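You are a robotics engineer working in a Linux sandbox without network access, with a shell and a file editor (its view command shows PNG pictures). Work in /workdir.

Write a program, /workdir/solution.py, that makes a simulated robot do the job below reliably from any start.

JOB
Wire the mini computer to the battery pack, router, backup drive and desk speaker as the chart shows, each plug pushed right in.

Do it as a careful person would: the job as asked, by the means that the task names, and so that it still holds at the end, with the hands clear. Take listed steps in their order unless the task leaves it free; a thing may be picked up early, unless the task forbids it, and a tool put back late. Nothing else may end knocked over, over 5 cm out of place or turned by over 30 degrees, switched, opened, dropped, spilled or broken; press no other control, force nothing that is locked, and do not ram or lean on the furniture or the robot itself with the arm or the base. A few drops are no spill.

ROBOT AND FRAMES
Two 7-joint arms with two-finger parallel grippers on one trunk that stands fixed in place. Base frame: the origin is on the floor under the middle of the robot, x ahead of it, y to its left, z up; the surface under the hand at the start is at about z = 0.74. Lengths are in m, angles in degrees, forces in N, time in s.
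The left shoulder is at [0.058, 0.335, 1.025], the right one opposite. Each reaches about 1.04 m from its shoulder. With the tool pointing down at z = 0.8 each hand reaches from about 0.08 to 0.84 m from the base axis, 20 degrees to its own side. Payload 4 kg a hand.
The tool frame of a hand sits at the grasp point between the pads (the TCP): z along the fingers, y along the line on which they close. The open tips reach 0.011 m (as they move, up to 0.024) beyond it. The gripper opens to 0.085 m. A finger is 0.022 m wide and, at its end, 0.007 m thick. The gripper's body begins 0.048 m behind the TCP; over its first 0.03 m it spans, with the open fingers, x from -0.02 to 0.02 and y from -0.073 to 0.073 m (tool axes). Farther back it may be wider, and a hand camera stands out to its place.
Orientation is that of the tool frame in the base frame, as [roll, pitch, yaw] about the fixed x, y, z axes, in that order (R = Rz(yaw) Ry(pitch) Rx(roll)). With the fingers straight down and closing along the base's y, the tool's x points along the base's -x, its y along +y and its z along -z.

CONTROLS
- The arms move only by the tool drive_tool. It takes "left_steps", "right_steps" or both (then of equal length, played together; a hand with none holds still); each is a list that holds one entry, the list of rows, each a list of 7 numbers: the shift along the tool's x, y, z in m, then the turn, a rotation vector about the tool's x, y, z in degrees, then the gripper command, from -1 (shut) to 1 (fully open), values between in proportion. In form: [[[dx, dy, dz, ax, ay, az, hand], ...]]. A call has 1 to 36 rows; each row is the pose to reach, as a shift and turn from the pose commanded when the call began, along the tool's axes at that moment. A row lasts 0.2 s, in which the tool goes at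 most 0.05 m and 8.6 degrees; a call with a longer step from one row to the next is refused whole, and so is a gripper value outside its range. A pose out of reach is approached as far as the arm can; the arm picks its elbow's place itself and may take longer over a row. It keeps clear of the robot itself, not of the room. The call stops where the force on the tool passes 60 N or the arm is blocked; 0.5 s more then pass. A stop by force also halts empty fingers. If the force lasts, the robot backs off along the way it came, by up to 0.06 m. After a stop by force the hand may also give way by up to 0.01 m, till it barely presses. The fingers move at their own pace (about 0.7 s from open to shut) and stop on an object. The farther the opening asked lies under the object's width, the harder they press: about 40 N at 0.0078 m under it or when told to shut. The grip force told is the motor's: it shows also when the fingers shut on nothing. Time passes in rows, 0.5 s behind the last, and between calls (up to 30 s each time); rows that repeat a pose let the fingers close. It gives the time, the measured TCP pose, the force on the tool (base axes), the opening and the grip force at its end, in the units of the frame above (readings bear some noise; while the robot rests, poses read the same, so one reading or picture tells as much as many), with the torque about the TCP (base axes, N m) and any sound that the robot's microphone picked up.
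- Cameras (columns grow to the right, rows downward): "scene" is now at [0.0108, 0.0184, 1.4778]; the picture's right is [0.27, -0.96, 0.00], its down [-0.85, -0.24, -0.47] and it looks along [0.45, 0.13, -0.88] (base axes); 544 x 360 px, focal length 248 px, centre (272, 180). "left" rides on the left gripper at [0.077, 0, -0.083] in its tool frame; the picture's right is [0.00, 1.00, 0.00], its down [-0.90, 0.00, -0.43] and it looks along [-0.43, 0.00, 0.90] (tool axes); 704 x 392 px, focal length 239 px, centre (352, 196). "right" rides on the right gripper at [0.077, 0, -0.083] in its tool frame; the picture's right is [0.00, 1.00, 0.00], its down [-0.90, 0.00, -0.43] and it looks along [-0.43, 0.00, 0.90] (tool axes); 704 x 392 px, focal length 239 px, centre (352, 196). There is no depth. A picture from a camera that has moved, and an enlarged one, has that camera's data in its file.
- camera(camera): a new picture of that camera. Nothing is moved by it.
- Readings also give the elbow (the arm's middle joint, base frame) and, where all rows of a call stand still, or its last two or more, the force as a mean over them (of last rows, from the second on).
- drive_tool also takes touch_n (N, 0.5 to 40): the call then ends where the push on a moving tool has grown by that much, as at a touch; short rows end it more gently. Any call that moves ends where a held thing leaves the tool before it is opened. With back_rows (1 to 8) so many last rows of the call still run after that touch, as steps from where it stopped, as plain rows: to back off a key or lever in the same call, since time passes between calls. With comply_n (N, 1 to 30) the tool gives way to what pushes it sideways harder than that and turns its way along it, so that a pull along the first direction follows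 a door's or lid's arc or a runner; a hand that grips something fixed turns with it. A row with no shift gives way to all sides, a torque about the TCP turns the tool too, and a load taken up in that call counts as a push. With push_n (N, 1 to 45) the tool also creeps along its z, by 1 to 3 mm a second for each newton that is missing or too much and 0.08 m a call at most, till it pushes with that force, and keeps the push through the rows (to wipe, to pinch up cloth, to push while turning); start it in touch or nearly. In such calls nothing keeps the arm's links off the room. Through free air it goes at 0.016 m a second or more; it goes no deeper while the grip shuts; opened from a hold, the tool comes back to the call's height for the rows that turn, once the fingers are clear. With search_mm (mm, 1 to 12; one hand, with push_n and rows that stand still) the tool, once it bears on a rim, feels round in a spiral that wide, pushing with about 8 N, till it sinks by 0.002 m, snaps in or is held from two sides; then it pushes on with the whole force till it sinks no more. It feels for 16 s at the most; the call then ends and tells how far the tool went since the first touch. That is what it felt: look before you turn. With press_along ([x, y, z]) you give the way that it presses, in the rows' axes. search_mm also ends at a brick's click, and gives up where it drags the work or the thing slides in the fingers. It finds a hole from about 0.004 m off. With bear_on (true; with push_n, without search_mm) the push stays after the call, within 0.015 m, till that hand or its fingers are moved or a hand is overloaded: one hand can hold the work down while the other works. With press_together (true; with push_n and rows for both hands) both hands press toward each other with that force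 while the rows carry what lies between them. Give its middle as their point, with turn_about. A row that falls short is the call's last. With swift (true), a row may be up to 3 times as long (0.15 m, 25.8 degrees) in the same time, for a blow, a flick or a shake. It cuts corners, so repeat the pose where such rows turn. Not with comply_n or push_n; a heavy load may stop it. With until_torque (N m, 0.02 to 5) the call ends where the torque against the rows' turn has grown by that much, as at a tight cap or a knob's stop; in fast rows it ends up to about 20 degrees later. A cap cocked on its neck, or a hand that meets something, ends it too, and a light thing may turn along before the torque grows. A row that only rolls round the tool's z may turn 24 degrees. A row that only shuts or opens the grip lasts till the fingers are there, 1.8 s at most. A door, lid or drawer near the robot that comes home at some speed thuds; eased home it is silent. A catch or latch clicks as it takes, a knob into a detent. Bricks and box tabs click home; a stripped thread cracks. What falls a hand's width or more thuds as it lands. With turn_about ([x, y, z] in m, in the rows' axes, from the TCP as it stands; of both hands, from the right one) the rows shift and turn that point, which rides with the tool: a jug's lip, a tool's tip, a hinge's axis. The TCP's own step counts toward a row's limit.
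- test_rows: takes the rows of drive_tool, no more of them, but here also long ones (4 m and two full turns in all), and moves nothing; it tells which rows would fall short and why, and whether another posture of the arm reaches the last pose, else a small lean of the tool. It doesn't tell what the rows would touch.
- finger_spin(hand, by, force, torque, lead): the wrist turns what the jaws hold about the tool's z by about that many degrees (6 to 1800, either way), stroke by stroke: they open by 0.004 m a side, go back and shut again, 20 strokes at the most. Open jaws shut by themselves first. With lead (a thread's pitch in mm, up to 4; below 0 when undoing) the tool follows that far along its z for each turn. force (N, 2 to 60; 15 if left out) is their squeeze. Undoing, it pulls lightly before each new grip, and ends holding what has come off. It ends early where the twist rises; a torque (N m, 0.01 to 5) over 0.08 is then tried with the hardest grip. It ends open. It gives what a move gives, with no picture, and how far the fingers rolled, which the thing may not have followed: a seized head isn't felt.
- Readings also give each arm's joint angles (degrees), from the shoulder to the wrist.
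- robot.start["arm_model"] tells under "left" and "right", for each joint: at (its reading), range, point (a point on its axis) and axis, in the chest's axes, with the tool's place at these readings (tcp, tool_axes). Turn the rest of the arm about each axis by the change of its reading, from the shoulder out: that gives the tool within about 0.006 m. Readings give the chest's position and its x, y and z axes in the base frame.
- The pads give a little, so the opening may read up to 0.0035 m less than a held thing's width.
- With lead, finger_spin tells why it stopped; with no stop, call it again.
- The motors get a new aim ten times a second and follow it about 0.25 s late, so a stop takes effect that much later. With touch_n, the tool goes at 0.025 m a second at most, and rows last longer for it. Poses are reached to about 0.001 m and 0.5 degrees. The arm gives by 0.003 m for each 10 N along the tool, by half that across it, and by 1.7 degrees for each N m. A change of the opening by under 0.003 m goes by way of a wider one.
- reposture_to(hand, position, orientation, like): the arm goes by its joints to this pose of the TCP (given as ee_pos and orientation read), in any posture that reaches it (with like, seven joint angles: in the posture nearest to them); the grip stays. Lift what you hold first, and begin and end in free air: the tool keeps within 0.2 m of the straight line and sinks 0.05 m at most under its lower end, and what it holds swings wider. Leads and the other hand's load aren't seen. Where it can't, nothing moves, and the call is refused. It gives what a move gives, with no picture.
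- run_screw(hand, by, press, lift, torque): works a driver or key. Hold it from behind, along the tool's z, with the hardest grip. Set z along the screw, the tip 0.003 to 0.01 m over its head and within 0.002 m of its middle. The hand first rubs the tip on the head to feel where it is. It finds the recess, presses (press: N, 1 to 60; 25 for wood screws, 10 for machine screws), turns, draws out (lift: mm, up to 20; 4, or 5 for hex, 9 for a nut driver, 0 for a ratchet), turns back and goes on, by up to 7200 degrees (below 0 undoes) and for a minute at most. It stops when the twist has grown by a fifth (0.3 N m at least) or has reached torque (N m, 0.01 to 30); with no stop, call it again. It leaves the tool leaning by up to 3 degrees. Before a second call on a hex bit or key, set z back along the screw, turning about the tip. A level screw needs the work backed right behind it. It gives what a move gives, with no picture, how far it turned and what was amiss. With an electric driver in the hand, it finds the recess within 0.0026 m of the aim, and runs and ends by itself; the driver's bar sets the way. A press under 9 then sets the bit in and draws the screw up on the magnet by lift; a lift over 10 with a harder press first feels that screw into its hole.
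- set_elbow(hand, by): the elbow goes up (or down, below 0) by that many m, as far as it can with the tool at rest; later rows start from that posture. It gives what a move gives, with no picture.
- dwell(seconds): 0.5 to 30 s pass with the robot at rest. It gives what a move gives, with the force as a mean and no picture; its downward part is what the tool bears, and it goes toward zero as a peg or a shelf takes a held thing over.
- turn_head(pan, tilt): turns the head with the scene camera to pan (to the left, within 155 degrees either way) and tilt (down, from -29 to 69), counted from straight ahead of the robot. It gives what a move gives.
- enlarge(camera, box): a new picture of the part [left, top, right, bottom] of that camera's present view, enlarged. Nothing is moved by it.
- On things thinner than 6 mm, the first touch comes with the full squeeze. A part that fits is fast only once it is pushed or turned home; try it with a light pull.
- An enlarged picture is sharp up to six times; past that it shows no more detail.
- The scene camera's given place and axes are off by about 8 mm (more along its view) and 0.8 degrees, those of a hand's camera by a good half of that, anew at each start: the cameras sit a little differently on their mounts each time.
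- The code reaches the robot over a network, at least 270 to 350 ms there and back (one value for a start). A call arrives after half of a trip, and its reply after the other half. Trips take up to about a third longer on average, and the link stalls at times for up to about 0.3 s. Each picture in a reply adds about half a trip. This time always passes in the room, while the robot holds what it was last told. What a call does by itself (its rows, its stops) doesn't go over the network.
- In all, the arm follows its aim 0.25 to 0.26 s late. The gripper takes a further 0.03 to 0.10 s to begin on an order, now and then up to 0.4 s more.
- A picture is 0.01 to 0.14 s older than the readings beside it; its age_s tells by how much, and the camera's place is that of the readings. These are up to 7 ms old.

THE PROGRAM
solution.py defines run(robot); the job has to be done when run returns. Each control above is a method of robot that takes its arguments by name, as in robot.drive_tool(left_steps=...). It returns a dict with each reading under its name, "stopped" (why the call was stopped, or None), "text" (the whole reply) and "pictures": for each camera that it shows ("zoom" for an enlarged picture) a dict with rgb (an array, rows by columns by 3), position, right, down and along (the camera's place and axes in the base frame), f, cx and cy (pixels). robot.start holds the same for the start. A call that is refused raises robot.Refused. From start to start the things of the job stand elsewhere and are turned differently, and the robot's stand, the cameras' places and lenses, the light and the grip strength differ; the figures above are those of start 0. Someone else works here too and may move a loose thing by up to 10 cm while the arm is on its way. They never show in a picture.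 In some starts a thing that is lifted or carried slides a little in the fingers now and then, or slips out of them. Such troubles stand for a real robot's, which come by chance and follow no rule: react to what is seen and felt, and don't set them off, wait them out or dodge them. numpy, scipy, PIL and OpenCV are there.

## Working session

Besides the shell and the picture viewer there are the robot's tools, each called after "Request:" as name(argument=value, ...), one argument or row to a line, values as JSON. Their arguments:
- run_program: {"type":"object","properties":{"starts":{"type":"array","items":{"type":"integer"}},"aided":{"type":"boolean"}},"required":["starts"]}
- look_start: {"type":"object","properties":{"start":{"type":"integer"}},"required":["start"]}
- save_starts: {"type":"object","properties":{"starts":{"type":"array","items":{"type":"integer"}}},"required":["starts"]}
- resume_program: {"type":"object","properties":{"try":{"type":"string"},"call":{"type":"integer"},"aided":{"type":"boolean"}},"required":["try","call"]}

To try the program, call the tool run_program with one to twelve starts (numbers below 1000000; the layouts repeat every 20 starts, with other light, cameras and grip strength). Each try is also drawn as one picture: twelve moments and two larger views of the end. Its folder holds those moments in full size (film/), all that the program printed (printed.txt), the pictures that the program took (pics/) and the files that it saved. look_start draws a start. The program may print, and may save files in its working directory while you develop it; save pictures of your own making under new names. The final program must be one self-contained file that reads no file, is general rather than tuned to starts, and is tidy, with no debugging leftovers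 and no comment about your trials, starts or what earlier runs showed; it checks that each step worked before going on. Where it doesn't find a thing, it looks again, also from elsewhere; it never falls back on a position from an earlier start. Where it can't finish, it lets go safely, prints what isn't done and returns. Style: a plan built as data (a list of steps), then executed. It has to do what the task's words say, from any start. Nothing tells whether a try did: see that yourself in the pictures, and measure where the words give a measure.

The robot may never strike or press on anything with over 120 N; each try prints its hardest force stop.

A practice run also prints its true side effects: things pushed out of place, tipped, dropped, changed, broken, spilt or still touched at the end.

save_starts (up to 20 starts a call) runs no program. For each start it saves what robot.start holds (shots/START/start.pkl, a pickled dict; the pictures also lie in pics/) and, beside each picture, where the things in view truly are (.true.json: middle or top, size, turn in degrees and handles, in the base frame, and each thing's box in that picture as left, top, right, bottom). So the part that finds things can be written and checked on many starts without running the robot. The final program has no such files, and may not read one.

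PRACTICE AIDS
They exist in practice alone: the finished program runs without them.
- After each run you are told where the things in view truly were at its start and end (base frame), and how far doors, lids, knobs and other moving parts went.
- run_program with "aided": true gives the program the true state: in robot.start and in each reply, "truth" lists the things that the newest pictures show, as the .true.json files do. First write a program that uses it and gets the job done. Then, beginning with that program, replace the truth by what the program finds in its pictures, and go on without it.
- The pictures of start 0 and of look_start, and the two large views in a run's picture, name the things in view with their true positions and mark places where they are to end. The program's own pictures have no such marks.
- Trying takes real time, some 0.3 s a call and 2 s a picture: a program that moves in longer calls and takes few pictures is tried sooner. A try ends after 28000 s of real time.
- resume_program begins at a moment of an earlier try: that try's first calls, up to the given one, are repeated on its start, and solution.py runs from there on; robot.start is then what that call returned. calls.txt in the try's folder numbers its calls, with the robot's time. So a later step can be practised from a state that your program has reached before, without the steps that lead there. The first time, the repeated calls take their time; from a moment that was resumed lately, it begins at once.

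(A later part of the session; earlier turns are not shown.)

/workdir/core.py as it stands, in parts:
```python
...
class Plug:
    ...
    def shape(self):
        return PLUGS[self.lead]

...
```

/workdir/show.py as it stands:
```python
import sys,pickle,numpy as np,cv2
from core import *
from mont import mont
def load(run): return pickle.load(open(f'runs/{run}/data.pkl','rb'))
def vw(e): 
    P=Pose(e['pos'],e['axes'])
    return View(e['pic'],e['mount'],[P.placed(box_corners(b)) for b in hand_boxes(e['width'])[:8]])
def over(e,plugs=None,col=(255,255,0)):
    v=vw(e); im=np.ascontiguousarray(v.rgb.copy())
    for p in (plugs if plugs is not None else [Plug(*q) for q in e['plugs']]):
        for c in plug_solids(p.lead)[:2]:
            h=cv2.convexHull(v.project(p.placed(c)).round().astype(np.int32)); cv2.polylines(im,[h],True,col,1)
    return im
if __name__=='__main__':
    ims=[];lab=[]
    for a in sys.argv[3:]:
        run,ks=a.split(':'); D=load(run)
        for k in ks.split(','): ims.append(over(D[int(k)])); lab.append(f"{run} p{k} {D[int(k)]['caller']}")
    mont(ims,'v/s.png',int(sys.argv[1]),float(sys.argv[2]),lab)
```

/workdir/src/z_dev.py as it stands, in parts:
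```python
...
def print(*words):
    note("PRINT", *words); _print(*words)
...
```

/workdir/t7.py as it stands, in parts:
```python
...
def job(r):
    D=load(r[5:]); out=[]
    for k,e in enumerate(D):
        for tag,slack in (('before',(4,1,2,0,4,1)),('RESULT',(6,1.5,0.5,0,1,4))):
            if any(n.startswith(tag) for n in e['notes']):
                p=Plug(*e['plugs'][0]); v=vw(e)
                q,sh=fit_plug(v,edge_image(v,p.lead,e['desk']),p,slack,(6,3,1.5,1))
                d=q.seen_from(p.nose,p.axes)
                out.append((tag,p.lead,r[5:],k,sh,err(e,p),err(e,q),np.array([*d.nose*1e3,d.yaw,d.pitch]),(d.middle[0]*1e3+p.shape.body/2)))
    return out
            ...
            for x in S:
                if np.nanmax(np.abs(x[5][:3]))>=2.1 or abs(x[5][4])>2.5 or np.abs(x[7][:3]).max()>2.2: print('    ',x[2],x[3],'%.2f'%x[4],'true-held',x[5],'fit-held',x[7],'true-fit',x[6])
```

```bash
cd /workdir; python3 - <<'E'
s=open('t7.py').read()
s=s.replace("(4,1,2,0,4,1)","(4,1,0,0,4,1)").replace("(6,1.5,0.5,0,1,4)","(6,1.5,0,0,0,4)")
s=s.replace("np.array([*d.nose*1e3,d.yaw,d.pitch])","np.array([*(d.middle*1e3+[p.shape.body/2,0,0]),d.yaw,d.pitch])")
s=s.replace("if np.nanmax(np.abs(x[5][:3]))>=2.1 or abs(x[5][4])>2.5 or np.abs(x[7][:3]).max()>2.2: print('    ',x[2],x[3],'%.2f'%x[4],'true-held',x[5],'fit-held',x[7],'true-fit',x[6])",
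"if np.nanmax(np.abs(x[5][:3]))>=3.1 or abs(x[5][4])>3.5 or abs(x[7][0])>2.5 or abs(x[7][4])>4 or x[4]<0.5: print('    ',x[2],x[3],'%.2f'%x[4],'true-held',x[5],'fit-held',x[7])")
open('t7.py','w').write(s)
E
python3 t7.py | head -60
```

```text
before power 39 share min/med 0.65 0.83 change mean [-0.3  0.6  0.  -0.2 -0. ] sd [0.5 0.7 0.  0.4 0.8] max [1.4 2.2 0.  1.2 1.8]
before network 32 share min/med 0.59 1.00 change mean [ 0.4  0.5 -0.  -0.1 -1.5] sd [0.6 0.6 0.  0.4 0.8] max [1.5 2.  0.  1.5 5. ]
     009_start3 39 0.64 true-held [ 0.4 -0.4 -0.4 -0.1 -3. ] fit-held [-0.2  0.6 -0.  -1.5 -5. ]
     011_start7 39 1.00 true-held [-7.2  0.1  1.3 -0.9  4.1] fit-held [-5.   1.3 -0.  -0.1  3.5]
     010_start9 31 0.99 true-held [-2.6  0.3  0.  -0.  -0. ] fit-held [-2.5  0.5 -0.   0.  -2.3]
     010_start10 39 1.00 true-held [ 6.3  0.4  2.3 -0.6  4.1] fit-held [ 7.9  0.5  0.  -0.4  5.8]
     010_start19 31 1.00 true-held [-3.3  0.4  0.2 -0.1 -0.1] fit-held [-1.5  0.5  0.  -0.2 -1.5]
before data 41 share min/med 0.61 0.76 change mean [0.1 0.5 0.  0.5 0.6] sd [0.6 0.6 0.  1.6 0.8] max [1.6 1.8 0.  5.2 2.8]
before audio 37 share min/med 0.60 0.92 change mean [ 0.2  0.5  0.   0.4 -0.5] sd [0.6 0.7 0.  0.8 0.8] max [1.7 1.8 0.  3.3 2.5]
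     010_start10 71 0.95 true-held [ 3.4 -0.6 -0.2  1.4 -9.2] fit-held [  2.2  -0.2  -0.   -2.4 -11.3]
RESULT power 39 share min/med 0.89 1.00 change mean [ 0.7 -0.   0.  -0.3  0. ] sd [0.5 0.2 0.  0.5 0. ] max [1.6 0.5 0.  2.1 0. ]
RESULT network 37 share min/med 0.67 1.00 change mean [-0.2  0.4  0.  -1.4  0. ] sd [0.5 0.6 0.  2.3 0. ] max [1.4 2.3 0.  6.6 0. ]
     011_start5 33 1.00 true-held [-10.5  -2.3  -2.    6.6   5. ] fit-held [-10.8  -3.4   0.    7.5   0. ]
RESULT data 39 share min/med 0.26 0.83 change mean [-0.7 -0.1  0.   0.   0. ] sd [1.  0.5 0.  1.6 0. ] max [2.8 1.  0.  4.3 0. ]
     010_start0 57 0.35 true-held [ 0.3 -1.1  0.   0.6 -1. ] fit-held [-1.9 -0.9  0.  -4.3  0. ]
     009_start1 57 0.39 true-held [ 0.4 -0.9  0.  -0.6 -1. ] fit-held [-1.7  1.   0.   1.7  0. ]
     009_start3 49 0.48 true-held [-1.2  0.2  0.  -0.4 -1. ] fit-held [-1.4 -0.9  0.  -1.4  0. ]
     010_start4 57 0.41 true-held [-0.8 -0.3  0.   0.   0. ] fit-held [-2.1 -0.9  0.  -2.5  0. ]
     011_start5 50 0.49 true-held [-1.5  0.2  0.   0.   0. ] fit-held [-1.8  0.8  0.   3.   0. ]
     010_start6 57 0.41 true-held [ 0.1  0.1  0.  -0.1  0. ] fit-held [-0.9  0.2  0.   1.9  0. ]
     011_start7 49 0.44 true-held [-1.2 -1.   0.  -0.3  0. ] fit-held [-2.  -0.9  0.  -1.9  0. ]
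     011_start8 57 0.35 true-held [0.3 1.5 0.  0.1 0. ] fit-held [-1.7  0.3  0.   2.2  0. ]
     010_start9 57 0.49 true-held [-0.7 -0.7  0.  -0.   0. ] fit-held [-0.7  0.4  0.   2.7  0. ]
     010_start10 57 0.45 true-held [ 1.  -0.5  0.   0.6  0. ] fit-held [-1.7 -1.   0.  -1.9  0. ]
     011_start11 57 0.40 true-held [-1.5 -0.7  0.   0.  -1. ] fit-held [-2.  -0.9  0.  -2.5  0. ]
     011_start12 57 0.48 true-held [-1.2 -1.1  0.   1.2  1. ] fit-held [-1.9 -1.   0.  -2.1  0. ]
     011_start13 49 0.31 true-held [-10.3   4.4 -35.    6.    0. ] fit-held [-2.6  3.1  0.  -2.8  0. ]
     011_start13 61 0.48 true-held [ 0.5 -0.5  0.   0.3 -1. ] fit-held [0.5 0.5 0.  2.4 0. ]
     011_start14 57 0.43 true-held [-1.  -0.6  0.   0.3 -1. ] fit-held [-1.  -0.6  0.  -1.8  0. ]
     011_start15 57 0.29 true-held [0.1 0.1 0.  0.5 0. ] fit-held [-2.8  0.6  0.   1.6  0. ]
     010_start16 49 0.45 true-held [-2.  -0.4  0.   0.8  0. ] fit-held [-2.  -0.7  0.  -2.3  0. ]
     011_start17 57 0.35 true-held [-1.1  0.4  0.  -0.1  0. ] fit-held [-1.8 -0.2  0.   1.5  0. ]
     011_start18 57 0.26 true-held [ 0.4 -0.7  0.   0.2 -1. ] fit-held [-0.9 -0.2  0.   0.3  0. ]
     010_start19 49 0.29 true-held [-2.7 -0.7  0.   0.7  0. ] fit-held [-1.9  0.3  0.   3.6  0. ]
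RESULT audio 31 share min/med 1.00 1.00 change mean [ 0.6 -0.1  0.   0.1  0. ] sd [0.5 0.2 0.  0.4 0. ] max [1.5 0.5 0.  0.8 0. ]
     010_start10 73 0.00 true-held [-10.9   1.6 -34.   36.2   0. ] fit-held [ 0.  0.  0. -0.  0.]
```

```bash
cd /workdir && cat build.sh && wc -l src/*.py && cat src/a_head.py src/b_devices.py
```

```text
#!/bin/bash
cd /workdir; cat src/a_head.py src/b_devices.py src/c_plugs.py src/d_arm.py src/e_job.py > core.py; cat core.py src/z_dev.py > solution.py; python3 -c "import solution"
  239 src/a_head.py
  162 src/b_devices.py
  159 src/c_plugs.py
  172 src/d_arm.py
  264 src/e_job.py
   59 src/z_dev.py
 1055 total
"""Wire the mini computer to the battery pack, router, backup drive and desk speaker.

The hand cameras find the devices by their printed fronts and calibrate themselves on the
computer's row of sockets. Each plug is then found by colour and shape, gripped from above,
lined up with its socket, pushed in until it snaps, and checked in a picture.
Lengths are in m (those of prints and plugs are written in mm), angles in degrees, forces in N.
"""
from dataclasses import dataclass, replace
from functools import cached_property, lru_cache
from itertools import product

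import cv2
import numpy as np
from scipy import ndimage
from scipy.optimize import least_squares, minimize
from scipy.spatial.transform import Rotation

MM = 0.001
UP = np.array([0.0, 0.0, 1.0])
DESK_Z = 0.74
SOCKET_HEIGHT = 0.040
DEVICE_DEPTH = 0.12
COMPUTER = "mini computer"

# The wiring chart: each lead with the two sockets that it joins.
CHART = {
    "power": (("battery pack", "OUT"), (COMPUTER, "POWER")),
    "network": (("router", "LAN"), (COMPUTER, "NET")),
    "data": (("backup drive", "USB"), (COMPUTER, "USB")),
    "audio": (("desk speaker", "AUX"), (COMPUTER, "AUDIO")),
}


@dataclass(frozen=True)
class PlugShape:
    """A plug's measures in mm, and its log colour (red/green, blue/green) against the desk's."""
    width: float
    height: float
    body: float
    tip: float
    hole: tuple
    round: bool
    colour: tuple
    sleeve: float = 10.0


PLUGS = {
    "power": PlugShape(12, 12, 28, 10, (6.3, 6.3), True, (-0.25, 0.25)),
    "network": PlugShape(15, 13, 27, 14, (12.7, 8.7), False, (-0.67, 0.63)),
    "data": PlugShape(17, 10, 27, 10, (13.0, 5.4), False, (0.10, 0.26)),
    "audio": PlugShape(11, 11, 29, 13, (4.3, 4.3), True, (-0.54, -0.08)),
}


@dataclass(frozen=True)
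class Front:
    """A device's front in mm, u to the right of its middle and z over the desk; greys 0 to 1."""
    width: float
    height: float
    grey: float
    ink: float
    sockets: dict       # label: (u, lead, width of the label)
    brand: tuple        # text, width
    bars: tuple = ()    # u from, u to, z from, z to, grey
    discs: tuple = ()   # z, radius, grey


FRONTS = {
    COMPUTER: Front(220, 78, 0.62, 0.15,
                    {"POWER": (-80, "power", 32.6), "NET": (-40, "network", 20.6), "USB": (0, "data", 21),
                     "AUDIO": (40, "audio", 32.4), "MIC": (80, "audio", 18.4)}, ("Basulma", 36)),
    "battery pack": Front(100, 115, 0.33, 0.65, {"CHARGE": (-25, "power", 32.8), "OUT": (25, "power", 21.6)},
                          ("Voltwren", 35),
                          bars=((-35, 35, 79, 102.5, 0.1),
                                *((u, u + 11.3, 84.5, 97, 0.5) for u in (-29, -13.4, 2.1, 17.7)))),
    "router": Front(110, 130, 0.7, 0.15, {"WAN": (-26, "network", 24), "LAN": (26, "network", 21.4)},
                    ("Ionbury", 24), bars=tuple((-38.5, 38.5, z - 1, z + 1, 0.38) for z in range(80, 117, 6))),
    "backup drive": Front(65, 140, 0.17, 0.65, {"USB": (0, "data", 21.4)}, ("Skerrytek", 31),
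                          bars=tuple((-22.6, 22.6, z - 1, z + 1, 0.09) for z in range(80, 129, 6))),
    "desk speaker": Front(100, 150, 0.6, 0.17, {"AUX": (0, "audio", 21.4)}, ("Sennoway", 34),
                          discs=((106.3, 35.2, 0.2), (106.3, 29, 0.29), (106.3, 10, 0.55))),
}


# ---------------------------------------------------------------- geometry

def ahead(yaw):
    """The level unit vector with this heading."""
    return np.array([np.cos(np.radians(yaw)), np.sin(np.radians(yaw)), 0.0])


def turn(axes, *angles):
    return Rotation.from_euler(axes, angles if len(angles) > 1 else angles[0], degrees=True).as_matrix()


def wrap(angle):
    return (angle + 180.0) % 360.0 - 180.0


def tool_axes(yaw, lean):
    """Fingers down and leaning toward the heading yaw, with the camera behind them."""
    return turn("yz", -lean, yaw) @ np.diag([-1.0, 1.0, -1.0])


@dataclass(frozen=True)
class Device:
    """A device's place: the middle of its front's foot, and the heading into its sockets."""
    name: str
    x: float
    y: float
    yaw: float

    def point(self, u, z=SOCKET_HEIGHT):
        """Points of the front, u to the right and z up."""
        return (np.array([self.x, self.y, DESK_Z]) + np.multiply.outer(u, ahead(self.yaw - 90))
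                + np.multiply.outer(z, UP))

    def socket(self, label):
        return self.point(FRONTS[self.name].sockets[label][0] * MM)

    def moved(self, right=0.0, back=0.0, turned=0.0):
        x, y, _ = self.point(right) + back * ahead(self.yaw)
        return Device(self.name, x, y, self.yaw + turned)

    def distance(self, points):
        """How far the points lie outside the device's box."""
        front = FRONTS[self.name]
        half = np.array([DEVICE_DEPTH, front.width * MM, front.height * MM]) / 2
        middle = self.point(0.0, half[2]) + half[0] * ahead(self.yaw)
        beyond = np.abs((points - middle) @ turn("z", self.yaw)) - half
        return np.linalg.norm(np.maximum(beyond, 0), axis=-1) + np.minimum(beyond.max(-1), 0)


class View:
    """A picture and its camera, corrected by the mount's error (shift and turn in camera axes)."""

    def __init__(self, picture, mount, fingers=()):
        self.picture, self.fingers = picture, fingers
        u, _, vt = np.linalg.svd(np.array([picture["right"], picture["down"], picture["along"]]).T)
        self.axes = u @ vt @ Rotation.from_rotvec(mount[3:]).as_matrix()
        self.position = picture["position"] + u @ vt @ mount[:3]
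        self.lens = np.array([[picture["f"], 0, picture["cx"] - 0.5],
                              [0, picture["f"], picture["cy"] - 0.5], [0, 0, 1]])
        self.rgb = picture["rgb"]

    @cached_property
    def grey(self):
        return self.rgb.astype(np.float32).mean(2)

    @cached_property
    def colours(self):
        """For each pixel the logs of red/green, of blue/green and of the brightness."""
        red, green, blue = np.log(cv2.GaussianBlur(self.rgb.astype(np.float32), (0, 0), 0.6) + 3).transpose(2, 0, 1)
        return np.dstack([red - green, blue - green, (red + green + blue) / 3])

    def covered(self, solids, margin=0.0):
        """The mask of the pixels that convex solids, each given by its corners, cover."""
        mask = np.zeros(self.rgb.shape[:2], np.uint8)
        for corners in solids:
            hull = cv2.convexHull(np.clip(self.project(corners), -2e4, 2e4).round().astype(np.int32))
            cv2.fillConvexPoly(mask, hull, 1)
            thickness = 2 * margin / max(self.pixel_size(corners.mean(0)), 2e-5)
            cv2.polylines(mask, [hull], True, 1, int(thickness) + 1)
        return mask > 0

    def project(self, points):
        rays = (points - self.position) @ self.axes @ self.lens.T
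        return rays[..., :2] / np.maximum(rays[..., 2:], 1e-3)

    def on_level(self, pixel, z):
        """Where the ray of a pixel meets the level z."""
        ray = self.axes @ np.linalg.solve(self.lens, [*pixel, 1.0])
        return self.position + ray * (z - self.position[2]) / ray[2]

    def pixel_size(self, point):
        return (point - self.position) @ self.axes[:, 2] / self.lens[0, 0]

    def shows(self, points, margin=2):
        pixels = self.project(points)
        return ((pixels > margin) & (pixels < np.array(self.rgb.shape[1::-1]) - 1 - margin)).all(-1)

    def flatten(self, image, corner, column, row, shape, outside=None):
        """Resample the image on a plane in the room, given by its first pixel and its two steps."""
        mapping = self.lens @ self.axes.T @ np.array([column, row, corner - self.position]).T
        border = {"borderMode": cv2.BORDER_REPLICATE} if outside is None else {"borderValue": outside}
        return cv2.warpPerspective(image, mapping, (int(shape[1]), int(shape[0])),
                                   flags=cv2.INTER_LINEAR | cv2.WARP_INVERSE_MAP, **border)


@dataclass(frozen=True, eq=False)
class Plug:
    """A plug's place: the middle of its body's front end, and its axes (x toward the tip, z up)."""
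    lead: str
    nose: np.ndarray
    axes: np.ndarray

    @property
    def shape(self):
        return PLUGS[self.lead]

    @property
    def yaw(self):
        return float(np.degrees(np.arctan2(self.axes[1, 0], self.axes[0, 0])))

    @property
    def pitch(self):
        return float(np.degrees(np.arcsin(self.axes[2, 0])))

    @property
    def middle(self):
        return self.along(-self.shape.body / 2)

    @property
    def tip(self):
        return self.along(self.shape.tip)

    def along(self, millimetres):
        return self.nose + np.multiply.outer(millimetres, MM * self.axes[:, 0])

    def placed(self, points):
        return self.nose + points @ self.axes.T

    def carried(self, position, axes):
        """This plug, given in a frame, as seen from outside that frame."""
        return Plug(self.lead, position + axes @ self.nose, axes @ self.axes)

    def seen_from(self, position, axes):
        return Plug(self.lead, axes.T @ (self.nose - position), axes.T @ self.axes)


def lying_plug(lead, middle, yaw):
    shape = PLUGS[lead]
    middle = np.array([middle[0], middle[1], DESK_Z + shape.height * MM / 2])
    return Plug(lead, middle + shape.body * MM / 2 * ahead(yaw), turn("z", yaw))


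def seated_plug(device, label):
    return Plug(FRONTS[device.name].sockets[label][1], device.socket(label), turn("z", device.yaw))


# ---------------------------------------------------------------- seeing the devices

DRAWN_PER_MM = 10


def draw_text(canvas, columns, rows, text, ink):
    sheet = np.zeros((160, 110 * len(text)), np.uint8)
    cv2.putText(sheet, text, (20, 110), cv2.FONT_HERSHEY_SIMPLEX, 3, 255, 11 if text.isupper() else 7)
    x, y, w, h = cv2.boundingRect(sheet[:116])
    patch = canvas[rows, columns]
    cover = cv2.resize(sheet[y:y + h, x:x + w], patch.shape[::-1], interpolation=cv2.INTER_AREA) / 255
    patch += (ink - patch) * cover


@lru_cache
def drawn_front(name):
    """A grey drawing of what is printed on a device's front."""
    front = FRONTS[name]
    canvas = np.full((round(front.height * DRAWN_PER_MM), round(front.width * DRAWN_PER_MM)), front.grey, np.float32)
    us = (np.arange(canvas.shape[1]) + 0.5) / DRAWN_PER_MM - front.width / 2
    zs = front.height - (np.arange(canvas.shape[0]) + 0.5) / DRAWN_PER_MM

    def span(values, middle, size):
        inside = np.flatnonzero(np.abs(values - middle) < size / 2)
        return slice(inside[0], inside[-1] + 1)

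    def disc(u, z, radius, grey):
        canvas[np.hypot(us - u, (zs - z)[:, None]) < radius] = grey

    for u0, u1, z0, z1, grey in front.bars:
        canvas[span(zs, (z0 + z1) / 2, z1 - z0), span(us, (u0 + u1) / 2, u1 - u0)] = grey
    for z, radius, grey in front.discs:
        disc(0, z, radius, grey)
    text, width = front.brand
    draw_text(canvas, span(us, 0, width), span(zs, 13.7, 6), text, (2 * front.ink + front.grey) / 3)
    for label, (u, lead, width) in front.sockets.items():
        draw_text(canvas, span(us, u, width), span(zs, 60, min(7.5, 1.1 * width / len(label))), label, front.ink)
        wide, high = PLUGS[lead].hole
        for rim, grey in ((1.6, 0.48), (0.0, 0.07)):
            if PLUGS[lead].round:
                disc(u, SOCKET_HEIGHT / MM, (wide + rim) / 2, grey)
            else:
                canvas[span(zs, SOCKET_HEIGHT / MM, high + rim), span(us, u, wide + rim)] = grey
    return canvas


def contrast(grey, blur, surround):
    """Local contrast, free of the light's level and of soft shadows."""
    mean = cv2.GaussianBlur(grey, (0, 0), surround)
    return np.tanh(2.5 * (cv2.GaussianBlur(grey, (0, 0), blur) - mean) / (mean + 8))


class Pattern:
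    """A part of a drawn front (u from, u to, z from, z to, in mm) to be matched at one scale."""

    def __init__(self, name, step, part=None, surround=4.0):
        front = FRONTS[name]
        left, right, low, high = part or (6 - front.width / 2, front.width / 2 - 6, 8, front.height - 7)
        self.step, self.left, self.high, self.surround = step, left + step / 2, high - step / 2, surround
        self.shape = round((high - low) / step), round((right - left) / step)
        self.margin = int(2 * surround)
        scale = step * DRAWN_PER_MM
        x0 = (self.left + front.width / 2) * DRAWN_PER_MM - 0.5 - self.margin * scale
        y0 = (front.height - self.high) * DRAWN_PER_MM - 0.5 - self.margin * scale
        drawing = cv2.warpAffine(cv2.GaussianBlur(255 * drawn_front(name), (0, 0), scale / 2),
                                 np.array([[scale, 0, x0], [0, scale, y0]]),
                                 (self.shape[1] + 2 * self.margin, self.shape[0] + 2 * self.margin),
                                 flags=cv2.INTER_LINEAR | cv2.WARP_INVERSE_MAP, borderMode=cv2.BORDER_REPLICATE)
        self.image = self.inner(contrast(drawing, 0.8, surround))

    def inner(self, image):
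        return image[self.margin:-self.margin, self.margin:-self.margin]

    def scores(self, view, device, sideways=0, upward=0):
        """The match for each shift in the front's plane, up to so many steps either way."""
        more_u, more_z = self.margin + sideways, self.margin + upward
        corner = device.point((self.left - more_u * self.step) * MM, (self.high + more_z * self.step) * MM)
        flat = view.flatten(view.grey, corner, self.step * MM * ahead(device.yaw - 90), -self.step * MM * UP,
                            (self.shape[0] + 2 * more_z, self.shape[1] + 2 * more_u))
        seen = self.inner(contrast(flat, 0.7, self.surround))
        products = cv2.matchTemplate(seen, self.image, cv2.TM_CCORR)
        power = cv2.matchTemplate(seen ** 2, np.ones_like(self.image), cv2.TM_CCORR)
        own = float((self.image ** 2).sum())
        return products / np.sqrt(own * (power + 0.05 * own))


@lru_cache
def front_pattern(name, step, top=None):
    front = FRONTS[name]
    high = min(top or front.height, front.height - 7)
    return Pattern(name, step, (6 - front.width / 2, front.width / 2 - 6, 8, high))


def search_device(view, guess, sideways, depth, turns, step=2.0, top=None):
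    """The best match of a front within these distances and turns of a guess, and its score."""
    pattern = front_pattern(guess.name, step, top)
    reach = int(sideways / MM / step)
    best = (-1.0, guess)
    for turned in turns:
        for back in np.arange(-depth, depth + MM, 1.5 * step * MM):
            trial = guess.moved(turned=turned).moved(back=back)
            scores = pattern.scores(view, trial, reach)[0]
            if scores.max() > best[0]:
                best = (float(scores.max()), trial.moved(right=(scores.argmax() - reach) * step * MM))
    return best


def refine_device(view, device, step, top=None):
    """Move and turn a device that is nearly right until its front matches best."""
    pattern = front_pattern(device.name, step, top)

    def placed(change):
        return device.moved(change[0] * MM, change[1] * MM, change[2])

    best = minimize(lambda change: -pattern.scores(view, placed(change))[0, 0], np.zeros(3), method="Nelder-Mead",
                    options={"initial_simplex": np.vstack([np.zeros(3), np.diag([step, step, 2 * step])]),
                             "xatol": 0.03, "fatol": 1e-4})
    return -best.fun, placed(best.x)


@lru_cache
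def socket_pattern(name, label):
    u, lead, _ = FRONTS[name].sockets[label]
    wide, high = np.array(PLUGS[lead].hole) / 2 + 1.8
    z = SOCKET_HEIGHT / MM
    return Pattern(name, 0.2, (u - wide, u + wide, z - high, z + high), surround=6.0)


def find_socket(view, device, label, within=0.004):
    """The pixel of a socket's middle, or None where it doesn't show near its expected place."""
    pattern = socket_pattern(device.name, label)
    reach = int(within / MM / pattern.step)
    scores = pattern.scores(view, device, reach, reach)
    row, column = np.unravel_index(scores.argmax(), scores.shape)
    if scores[row, column] < 0.6 or not (0 < row < 2 * reach and 0 < column < 2 * reach):
        return None

    def peak(before, at, after):
        return (before - after) / (2 * (before - 2 * at + after))

    right = column - reach + peak(*scores[row, column - 1:column + 2])
    down = row - reach + peak(*scores[row - 1:row + 2, column])
    place = device.socket(label) + pattern.step * MM * (right * ahead(device.yaw - 90) - down * UP)
    return view.project(place) if view.shows(place, 10) else None


def solve_mount(sightings, computer):
    """The camera's mount error and the computer's place, from sightings (picture, label, pixel)."""
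    def placed(x):
        return replace(computer, x=x[6], y=x[7], yaw=x[8])

    def misses(x):
        device, views = placed(x), {}
        pixels = [views.setdefault(id(picture), View(picture, x[:6])).project(device.socket(label)) - pixel
                  for picture, label, pixel in sightings]
        return np.concatenate([*pixels, x[:3] / 0.05, x[3:6] / 0.05])

    fit = least_squares(misses, [0] * 6 + [computer.x, computer.y, computer.yaw], loss="soft_l1", f_scale=0.3,
                        x_scale=[MM] * 8 + [0.1])
    return fit.x[:6], placed(fit.x), float(np.median(np.abs(fit.fun[:-6])))
```

```bash
cd /workdir && cat src/c_plugs.py src/d_arm.py
```

```text
# ---------------------------------------------------------------- seeing the plugs

@lru_cache
def plug_solids(lead):
    """The corners of a plug's body, of its sleeve and of the first bit of its cable, in its own frame."""
    shape = PLUGS[lead]
    angles = np.radians(np.arange(7.5, 360, 15))
    circle = np.stack([np.cos(angles), np.sin(angles)], 1)

    def ring(x, radius, straight=(0.0, 0.0)):
        return np.column_stack([np.full(len(circle), x), radius * circle + np.sign(circle) * straight]) * MM

    corner = shape.width / 2 if shape.round else 1.5
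    straight = (shape.width / 2 - corner, shape.height / 2 - corner)
    rear, end = -shape.body, -shape.body - shape.sleeve
    body = [ring(x, corner - inset, straight) for x, inset in ((0, 0.8), (-0.8, 0), (rear + 1, 0), (rear, 1))]
    return (np.vstack(body), np.vstack([ring(rear, 3.9), ring(end, 2.7)]),
            np.vstack([ring(end + 1, 2.8), ring(end - 10, 4.0)]))


def likeness(colours, lead, desk):
    """How much each colour is that of this lead rather than the desk's or another lead's, 0 to 1."""
    colours = colours - desk
    own = np.array(PLUGS[lead].colour)
    result = np.ones(colours.shape[:-1])
    for other in [(0.0, 0.0)] + [shape.colour for name, shape in PLUGS.items() if name != lead]:
        way = own - other
        share = (colours[..., :2] - other) @ way / (way @ way)
        result = np.minimum(result, 2 * share - 0.5)
    if lead == "power":
        result = np.minimum(result, (0.05 - colours[..., 2]) / 0.25)
    return np.clip(result, 0, 1).astype(np.float32)


def edge_image(view, lead, desk):
    """An image that falls by about 1 across the outline of a lead's plug, also in front of a dark device."""
    image = likeness(view.colours, lead, desk)
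    return image - view.colours[..., 2] / 0.3 if lead == "power" else image


def outline(view, plug):
    """Points on the outline of a plug's coloured parts, in its own frame, and their outward normals."""
    solids = plug_solids(plug.lead)
    pixels = [view.project(plug.placed(corners)).astype(np.float32) for corners in solids]
    orders = [cv2.convexHull(p, returnPoints=False)[:, 0] for p in pixels]
    spacing = 0.8 * MM / view.pixel_size(plug.middle)
    points, normals = [], []
    for k in (0, 1):
        loop = np.append(orders[k], orders[k][0])
        edges = np.diff(pixels[k][loop], axis=0)
        run = np.append(0, np.cumsum(np.linalg.norm(edges, axis=1)))
        for at in np.arange(spacing / 2, run[-1], spacing):
            i = np.searchsorted(run, at) - 1
            share = (at - run[i]) / (run[i + 1] - run[i])
            pixel = tuple(map(float, pixels[k][loop[i]] + share * edges[i]))
            if all(cv2.pointPolygonTest(pixels[j][orders[j]], pixel, True) < -spacing for j in range(3) if j != k):
                normal = np.array([edges[i, 1], -edges[i, 0]]) / (run[i + 1] - run[i])
                points.append((1 - share) * solids[k][loop[i]] + share * solids[k][loop[i + 1]])
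                normals.append(normal * np.sign(normal @ (pixel - pixels[k].mean(0))))
    return np.array(points), np.array(normals)


def find_edges(image, pixels, normals, reach, depth):
    """Along each normal, how far off the image falls most (all in pixels), and whether it falls enough."""
    step = min(0.5, depth / 2)
    side = max(2, round(depth / step))
    offsets = step * np.arange(-round(reach / step) - side - 1, round(reach / step) + side + 2)
    at = (pixels[:, None] + offsets[:, None] * normals[:, None]).astype(np.float32)
    profiles = cv2.remap(image, at[..., 0], at[..., 1], cv2.INTER_LINEAR, borderMode=cv2.BORDER_REPLICATE)
    falls = ndimage.correlate1d(profiles, np.sign(np.arange(side, -side - 1, -1)) / side)[:, side:-side]
    places = offsets[side:-side]
    best = 1 + (np.minimum(falls, 1 + 0.05 * falls) - 0.15 * np.abs(places) / reach)[:, 1:-1].argmax(1)
    before, fall, after = (falls[np.arange(len(best)), best + k] for k in (-1, 0, 1))
    return places[best] + step * np.clip((after - before) / np.maximum(2 * (2 * fall - before - after), 1e-6), -1, 1), fall > 0.45


def fit_plug(view, image, plug, slack, reaches=(4.0, 2.0, 1.0)):
    """Fit a plug's outline to a likeness image; also gives the share of the outline that was found.

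    slack tells how far it is likely to be off along its x, y, z (mm) and about them (degrees).
    """
    slack = np.array(slack, float)
    free = slack > 0
    size = view.pixel_size(plug.middle) / MM

    def changed(x):
        change = np.zeros(6)
        change[free] = x
        axes = plug.axes @ Rotation.from_rotvec(change[3:], degrees=True).as_matrix()
        return Plug(plug.lead, plug.middle + plug.axes @ change[:3] * MM + plug.shape.body * MM / 2 * axes[:, 0], axes)

    x, share = np.zeros(free.sum()), 0.0
    for reach in reaches:
        points, normals = outline(view, changed(x))
        pixels = view.project(changed(x).placed(points))
        offsets, found = find_edges(image, pixels, normals, max(reach / size, 2), max(1.0 / size, 1.5))
        if found.sum() < 10:
            return plug, 0.0
        edges = (pixels + offsets[:, None] * normals)[found]

        def misses(trial):
            gaps = (view.project(changed(trial).placed(points[found])) - edges) * normals[found]
            return np.append(size * gaps.sum(1), 0.5 * trial / slack[free])

        fit = least_squares(misses, x, loss="soft_l1", f_scale=max(0.15, 0.4 * size))
        x = fit.x
        share = np.sum(np.abs(fit.fun[:found.sum()]) < 0.5 + 0.7 * size) / len(points)
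    return changed(x), float(share)


class DeskMap:
    """A picture as seen from straight above, at the height of a lying plug; rows run along y."""

    def __init__(self, view, low, high, step):
        self.view, self.step = view, step
        self.corner = np.array([low[0], low[1], DESK_Z + 5 * MM])
        self.shape = round((high[1] - low[1]) / step), round((high[0] - low[0]) / step)

    def flatten(self, image):
        return self.view.flatten(image.astype(np.float32), self.corner, [self.step, 0, 0], [0, self.step, 0],
                                 self.shape, outside=0)

    def point(self, row, column):
        return self.corner + self.step * np.array([column, row, 0])


def plug_kernel(lead, yaw, step):
    """Weights that favour a plug's body and cable with nothing of their colour beside or before them."""
    shape = PLUGS[lead]
    grid = np.arange(-round(42 * MM / step), round(42 * MM / step) + 1) * step / MM
    c, s, _ = ahead(yaw)
    x, y = c * grid + s * grid[:, None], np.abs(c * grid[:, None] - s * grid)
    half, wide = shape.body / 2, shape.width / 2
    zones = (((np.abs(x) < half - 1) & (y < wide - 0.5), 1.0),
             ((x < -half) & (x > -half - 22) & (y < 2.2), 0.4),
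             ((np.abs(x) < half) & (y > wide + 5) & (y < wide + 10), -0.5),
             ((x > half + 6) & (x < half + 18) & (y < wide + 3), -0.5),
             ((x < -half - 8) & (x > -half - 24) & (y > 6) & (y < 12), -0.5))
    return sum(zone * weight / zone.sum() for zone, weight in zones).astype(np.float32) / 1.4


def spot_plugs(view, image, lead, low, high):
    """The plugs of a lead that lie within a rectangle of the desk, each with a score, best first."""
    desk = DeskMap(view, low, high, 1.5 * MM)
    flat = desk.flatten(image)
    yaws = np.arange(-180, 180, 15)
    responses = np.array([cv2.filter2D(flat, -1, plug_kernel(lead, yaw, desk.step), borderType=cv2.BORDER_CONSTANT)
                          for yaw in yaws])
    best = responses.max(0)
    peaks = np.argwhere((best == ndimage.maximum_filter(best, 15)) & (best > 0.4))
    found = []
    for row, column in sorted(peaks, key=lambda peak: -best[tuple(peak)])[:6]:
        guess = lying_plug(lead, desk.point(row, column), yaws[responses[:, row, column].argmax()])
        plug, share = fit_plug(view, image, guess, (5, 5, 0, 0, 0, 15))
        if all(np.linalg.norm(plug.middle - other.middle) > 0.01 for _, other in found):
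            found.append(((share + best[row, column]) / 2, plug))
    return sorted(found, key=lambda entry: -entry[0])


# ---------------------------------------------------------------- the arms

FULL_OPENING = 0.085
FINGER_WIDTH = 0.022
FINGER_THICKNESS = 0.0075
MOST_ROWS = 36
EASY_POSTURE = [-35.0, 30.0, -80.0, 95.0, 35.0, 80.0, 125.0]    # elbow up and out, no joint near its end


class Trouble(Exception):
    """A step went wrong; its caller may try it again."""


def finger_reach(opening):
    """How far the finger tips lie beyond the TCP."""
    return np.sqrt(0.0571 ** 2 - (opening / 2 - 0.0049) ** 2) - 0.0328


def hand_boxes(opening):
    """Boxes (low corner, high corner) in the tool frame that enclose a hand; the fingers come first."""
    tip, inner = finger_reach(opening), opening / 2
    one_side = [((-0.011, inner, tip - 0.038), (0.011, inner + FINGER_THICKNESS, tip)),
                ((-0.010, inner, tip - 0.038), (0.010, inner + 0.015, tip - 0.007)),
                ((-0.014, inner, tip - 0.060), (0.014, inner + 0.030, tip - 0.032)),
                ((-0.020, inner / 2, tip - 0.075), (0.020, min(inner + 0.055, 0.073), tip - 0.052))]
    mirrored = [((low[0], -high[1], low[2]), (high[0], -low[1], high[2])) for low, high in one_side]
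    return np.array(one_side + mirrored + [((-0.020, -0.070, -0.090), (0.020, 0.070, -0.048)),
                                           ((-0.040, -0.045, -0.140), (0.040, 0.045, -0.080)),
                                           ((-0.047, -0.047, -0.300), (0.085, 0.047, -0.140)),
                                           ((0.040, -0.025, -0.115), (0.100, 0.025, -0.062))])


def box_corners(box):
    return np.array(list(product(*box.T)))


@lru_cache
def hand_points(opening):
    """Points on the surface of a hand, in the tool frame."""
    clouds = []
    for low, high in hand_boxes(opening):
        grid = np.array(list(product(*(np.linspace(a, b, int((b - a) / 0.014) + 2) for a, b in zip(low, high)))))
        clouds.append(grid[(np.isclose(grid, low) | np.isclose(grid, high)).any(1)])
    return np.vstack(clouds)


@dataclass(frozen=True, eq=False)
class Pose:
    position: np.ndarray
    axes: np.ndarray

    def shifted(self, shift):
        return Pose(self.position + shift, self.axes)

    def raised_to(self, z):
        return self.shifted(max(0.0, z - self.position[2]) * UP)

    def placed(self, points):
        return self.position + points @ self.axes.T

    def row_to(self, other):
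        """The shift and turn from this pose to another, along this one's axes."""
        turned = Rotation.from_matrix(self.axes.T @ other.axes).as_rotvec(degrees=True)
        return np.append(self.axes.T @ (other.position - self.position), turned)

    def toward(self, other, share):
        row = share * self.row_to(other)
        return Pose(self.placed(row[:3]), self.axes @ Rotation.from_rotvec(row[3:], degrees=True).as_matrix())


def between(poses, step, degrees):
    """Poses along the straight lines through these, no farther apart than step and degrees."""
    for start, end in zip(poses, poses[1:]):
        row = start.row_to(end)
        count = int(np.ceil(max(np.linalg.norm(row[:3]) / step, np.linalg.norm(row[3:]) / degrees) - 0.01))
        yield from (start.toward(end, (k + 1) / count) for k in range(count))


class Arm:
    """One arm with its gripper and camera. Both arms share the newest readings."""

    def __init__(self, robot, side, readings):
        self.robot, self.side, self.readings = robot, side, readings
        self.sign = 1 if side == "left" else -1
        self.opening = FULL_OPENING
        self.mount = np.zeros(6)
        self.heard = ""
        self.first_pose, self.first_picture = self.pose, robot.start["pictures"][side]

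    @property
    def pose(self):
        return Pose(np.array(self.readings[f"{self.side}_ee_pos"]), turn("xyz", *self.readings[f"{self.side}_orientation"]))

    @property
    def force(self):
        return np.array(self.readings.get(f"{self.side}_mean force", self.readings[f"{self.side}_force"]))

    @property
    def width(self):
        return self.readings[f"{self.side}_gripper_width"]

    def steps(self, rows):
        command = 2 * self.opening / FULL_OPENING - 1
        return {f"{self.side}_steps": [[[*map(float, row), float(command)] for row in rows]]}

    def drive(self, rows, **options):
        """Play rows; gives why they were stopped, if they were."""
        return self.take_in(self.robot.drive_tool(**self.steps(rows), **options))

    def reposture(self, pose):
        """Go by the joints to a pose high above the desk, ending in an easy posture."""
        orientation = Rotation.from_matrix(pose.axes).as_euler("xyz", degrees=True)
        self.take_in(self.robot.reposture_to(hand=self.side, position=pose.position.tolist(),
                                             orientation=orientation.tolist(), like=EASY_POSTURE))

    def take_in(self, reply):
        self.readings.clear()
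        self.readings.update(reply)
        self.heard += " ".join(line for line in reply["text"].splitlines() if line.startswith("heard"))
        return reply["stopped"]

    def reaches(self, poses):
        rows = [self.pose.row_to(pose) for pose in poses]
        return "every row is in reach" in self.robot.test_rows(**self.steps(rows))["text"]

    def follow(self, poses, step=0.04, degrees=7.5, rest=1):
        """Go through these poses in free air."""
        path = list(between([self.pose, *poses], step, degrees)) or [poses[-1]]
        path += [path[-1]] * rest
        for first in range(0, len(path), MOST_ROWS):
            stopped = self.drive([self.pose.row_to(pose) for pose in path[first:first + MOST_ROWS]])
            if stopped:
                raise Trouble(f"the {self.side} arm was stopped: {stopped}")
        miss = self.pose.row_to(poses[-1])
        if np.linalg.norm(miss[:3]) > 0.012 or np.linalg.norm(miss[3:]) > 5:
            raise Trouble(f"the {self.side} arm fell short of its aim")

    def settle(self, pose, along=None, within=0.4 * MM, tries=3):
        """Work off the last small error; one along the given direction doesn't count."""
        for _ in range(tries):
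            miss = pose.position - self.pose.position
            if along is not None:
                miss -= along * (miss @ along)
            if np.linalg.norm(miss) < within:
                break
            self.drive([self.pose.row_to(pose)] * 2)

    def nudge(self, shift, rows=1, rest=2, **options):
        """Shift the commanded pose, whatever the arm has given under load."""
        row = np.append(self.pose.axes.T @ shift, np.zeros(3))
        return self.drive([row * min(1.0, (k + 1) / rows) for k in range(rows + rest)], **options)

    def grip(self, opening):
        self.opening = opening
        self.drive([np.zeros(6)] * 2)

    def view_of(self, picture):
        fingers = [self.pose.placed(box_corners(box)) for box in hand_boxes(self.width)[:8]]
        return View(picture, self.mount, fingers)

    def look(self, at=None, zoom=1.0):
        """A new picture, enlarged round a point if one is given."""
        if at is None:
            return self.view_of(self.robot.camera(camera=self.side)["pictures"][self.side])
        first = self.first_pose
        pixel = View(self.first_picture, self.mount).project(first.placed((at - self.pose.position) @ self.pose.axes))
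        size = np.array(self.first_picture["rgb"].shape[1::-1])
        corner = np.clip(pixel - size / zoom / 2, 0, size - size / zoom)
        box = [float(value) for value in (*corner, *(corner + size / zoom))]
        return self.view_of(self.robot.enlarge(camera=self.side, box=box)["pictures"]["zoom"])
```

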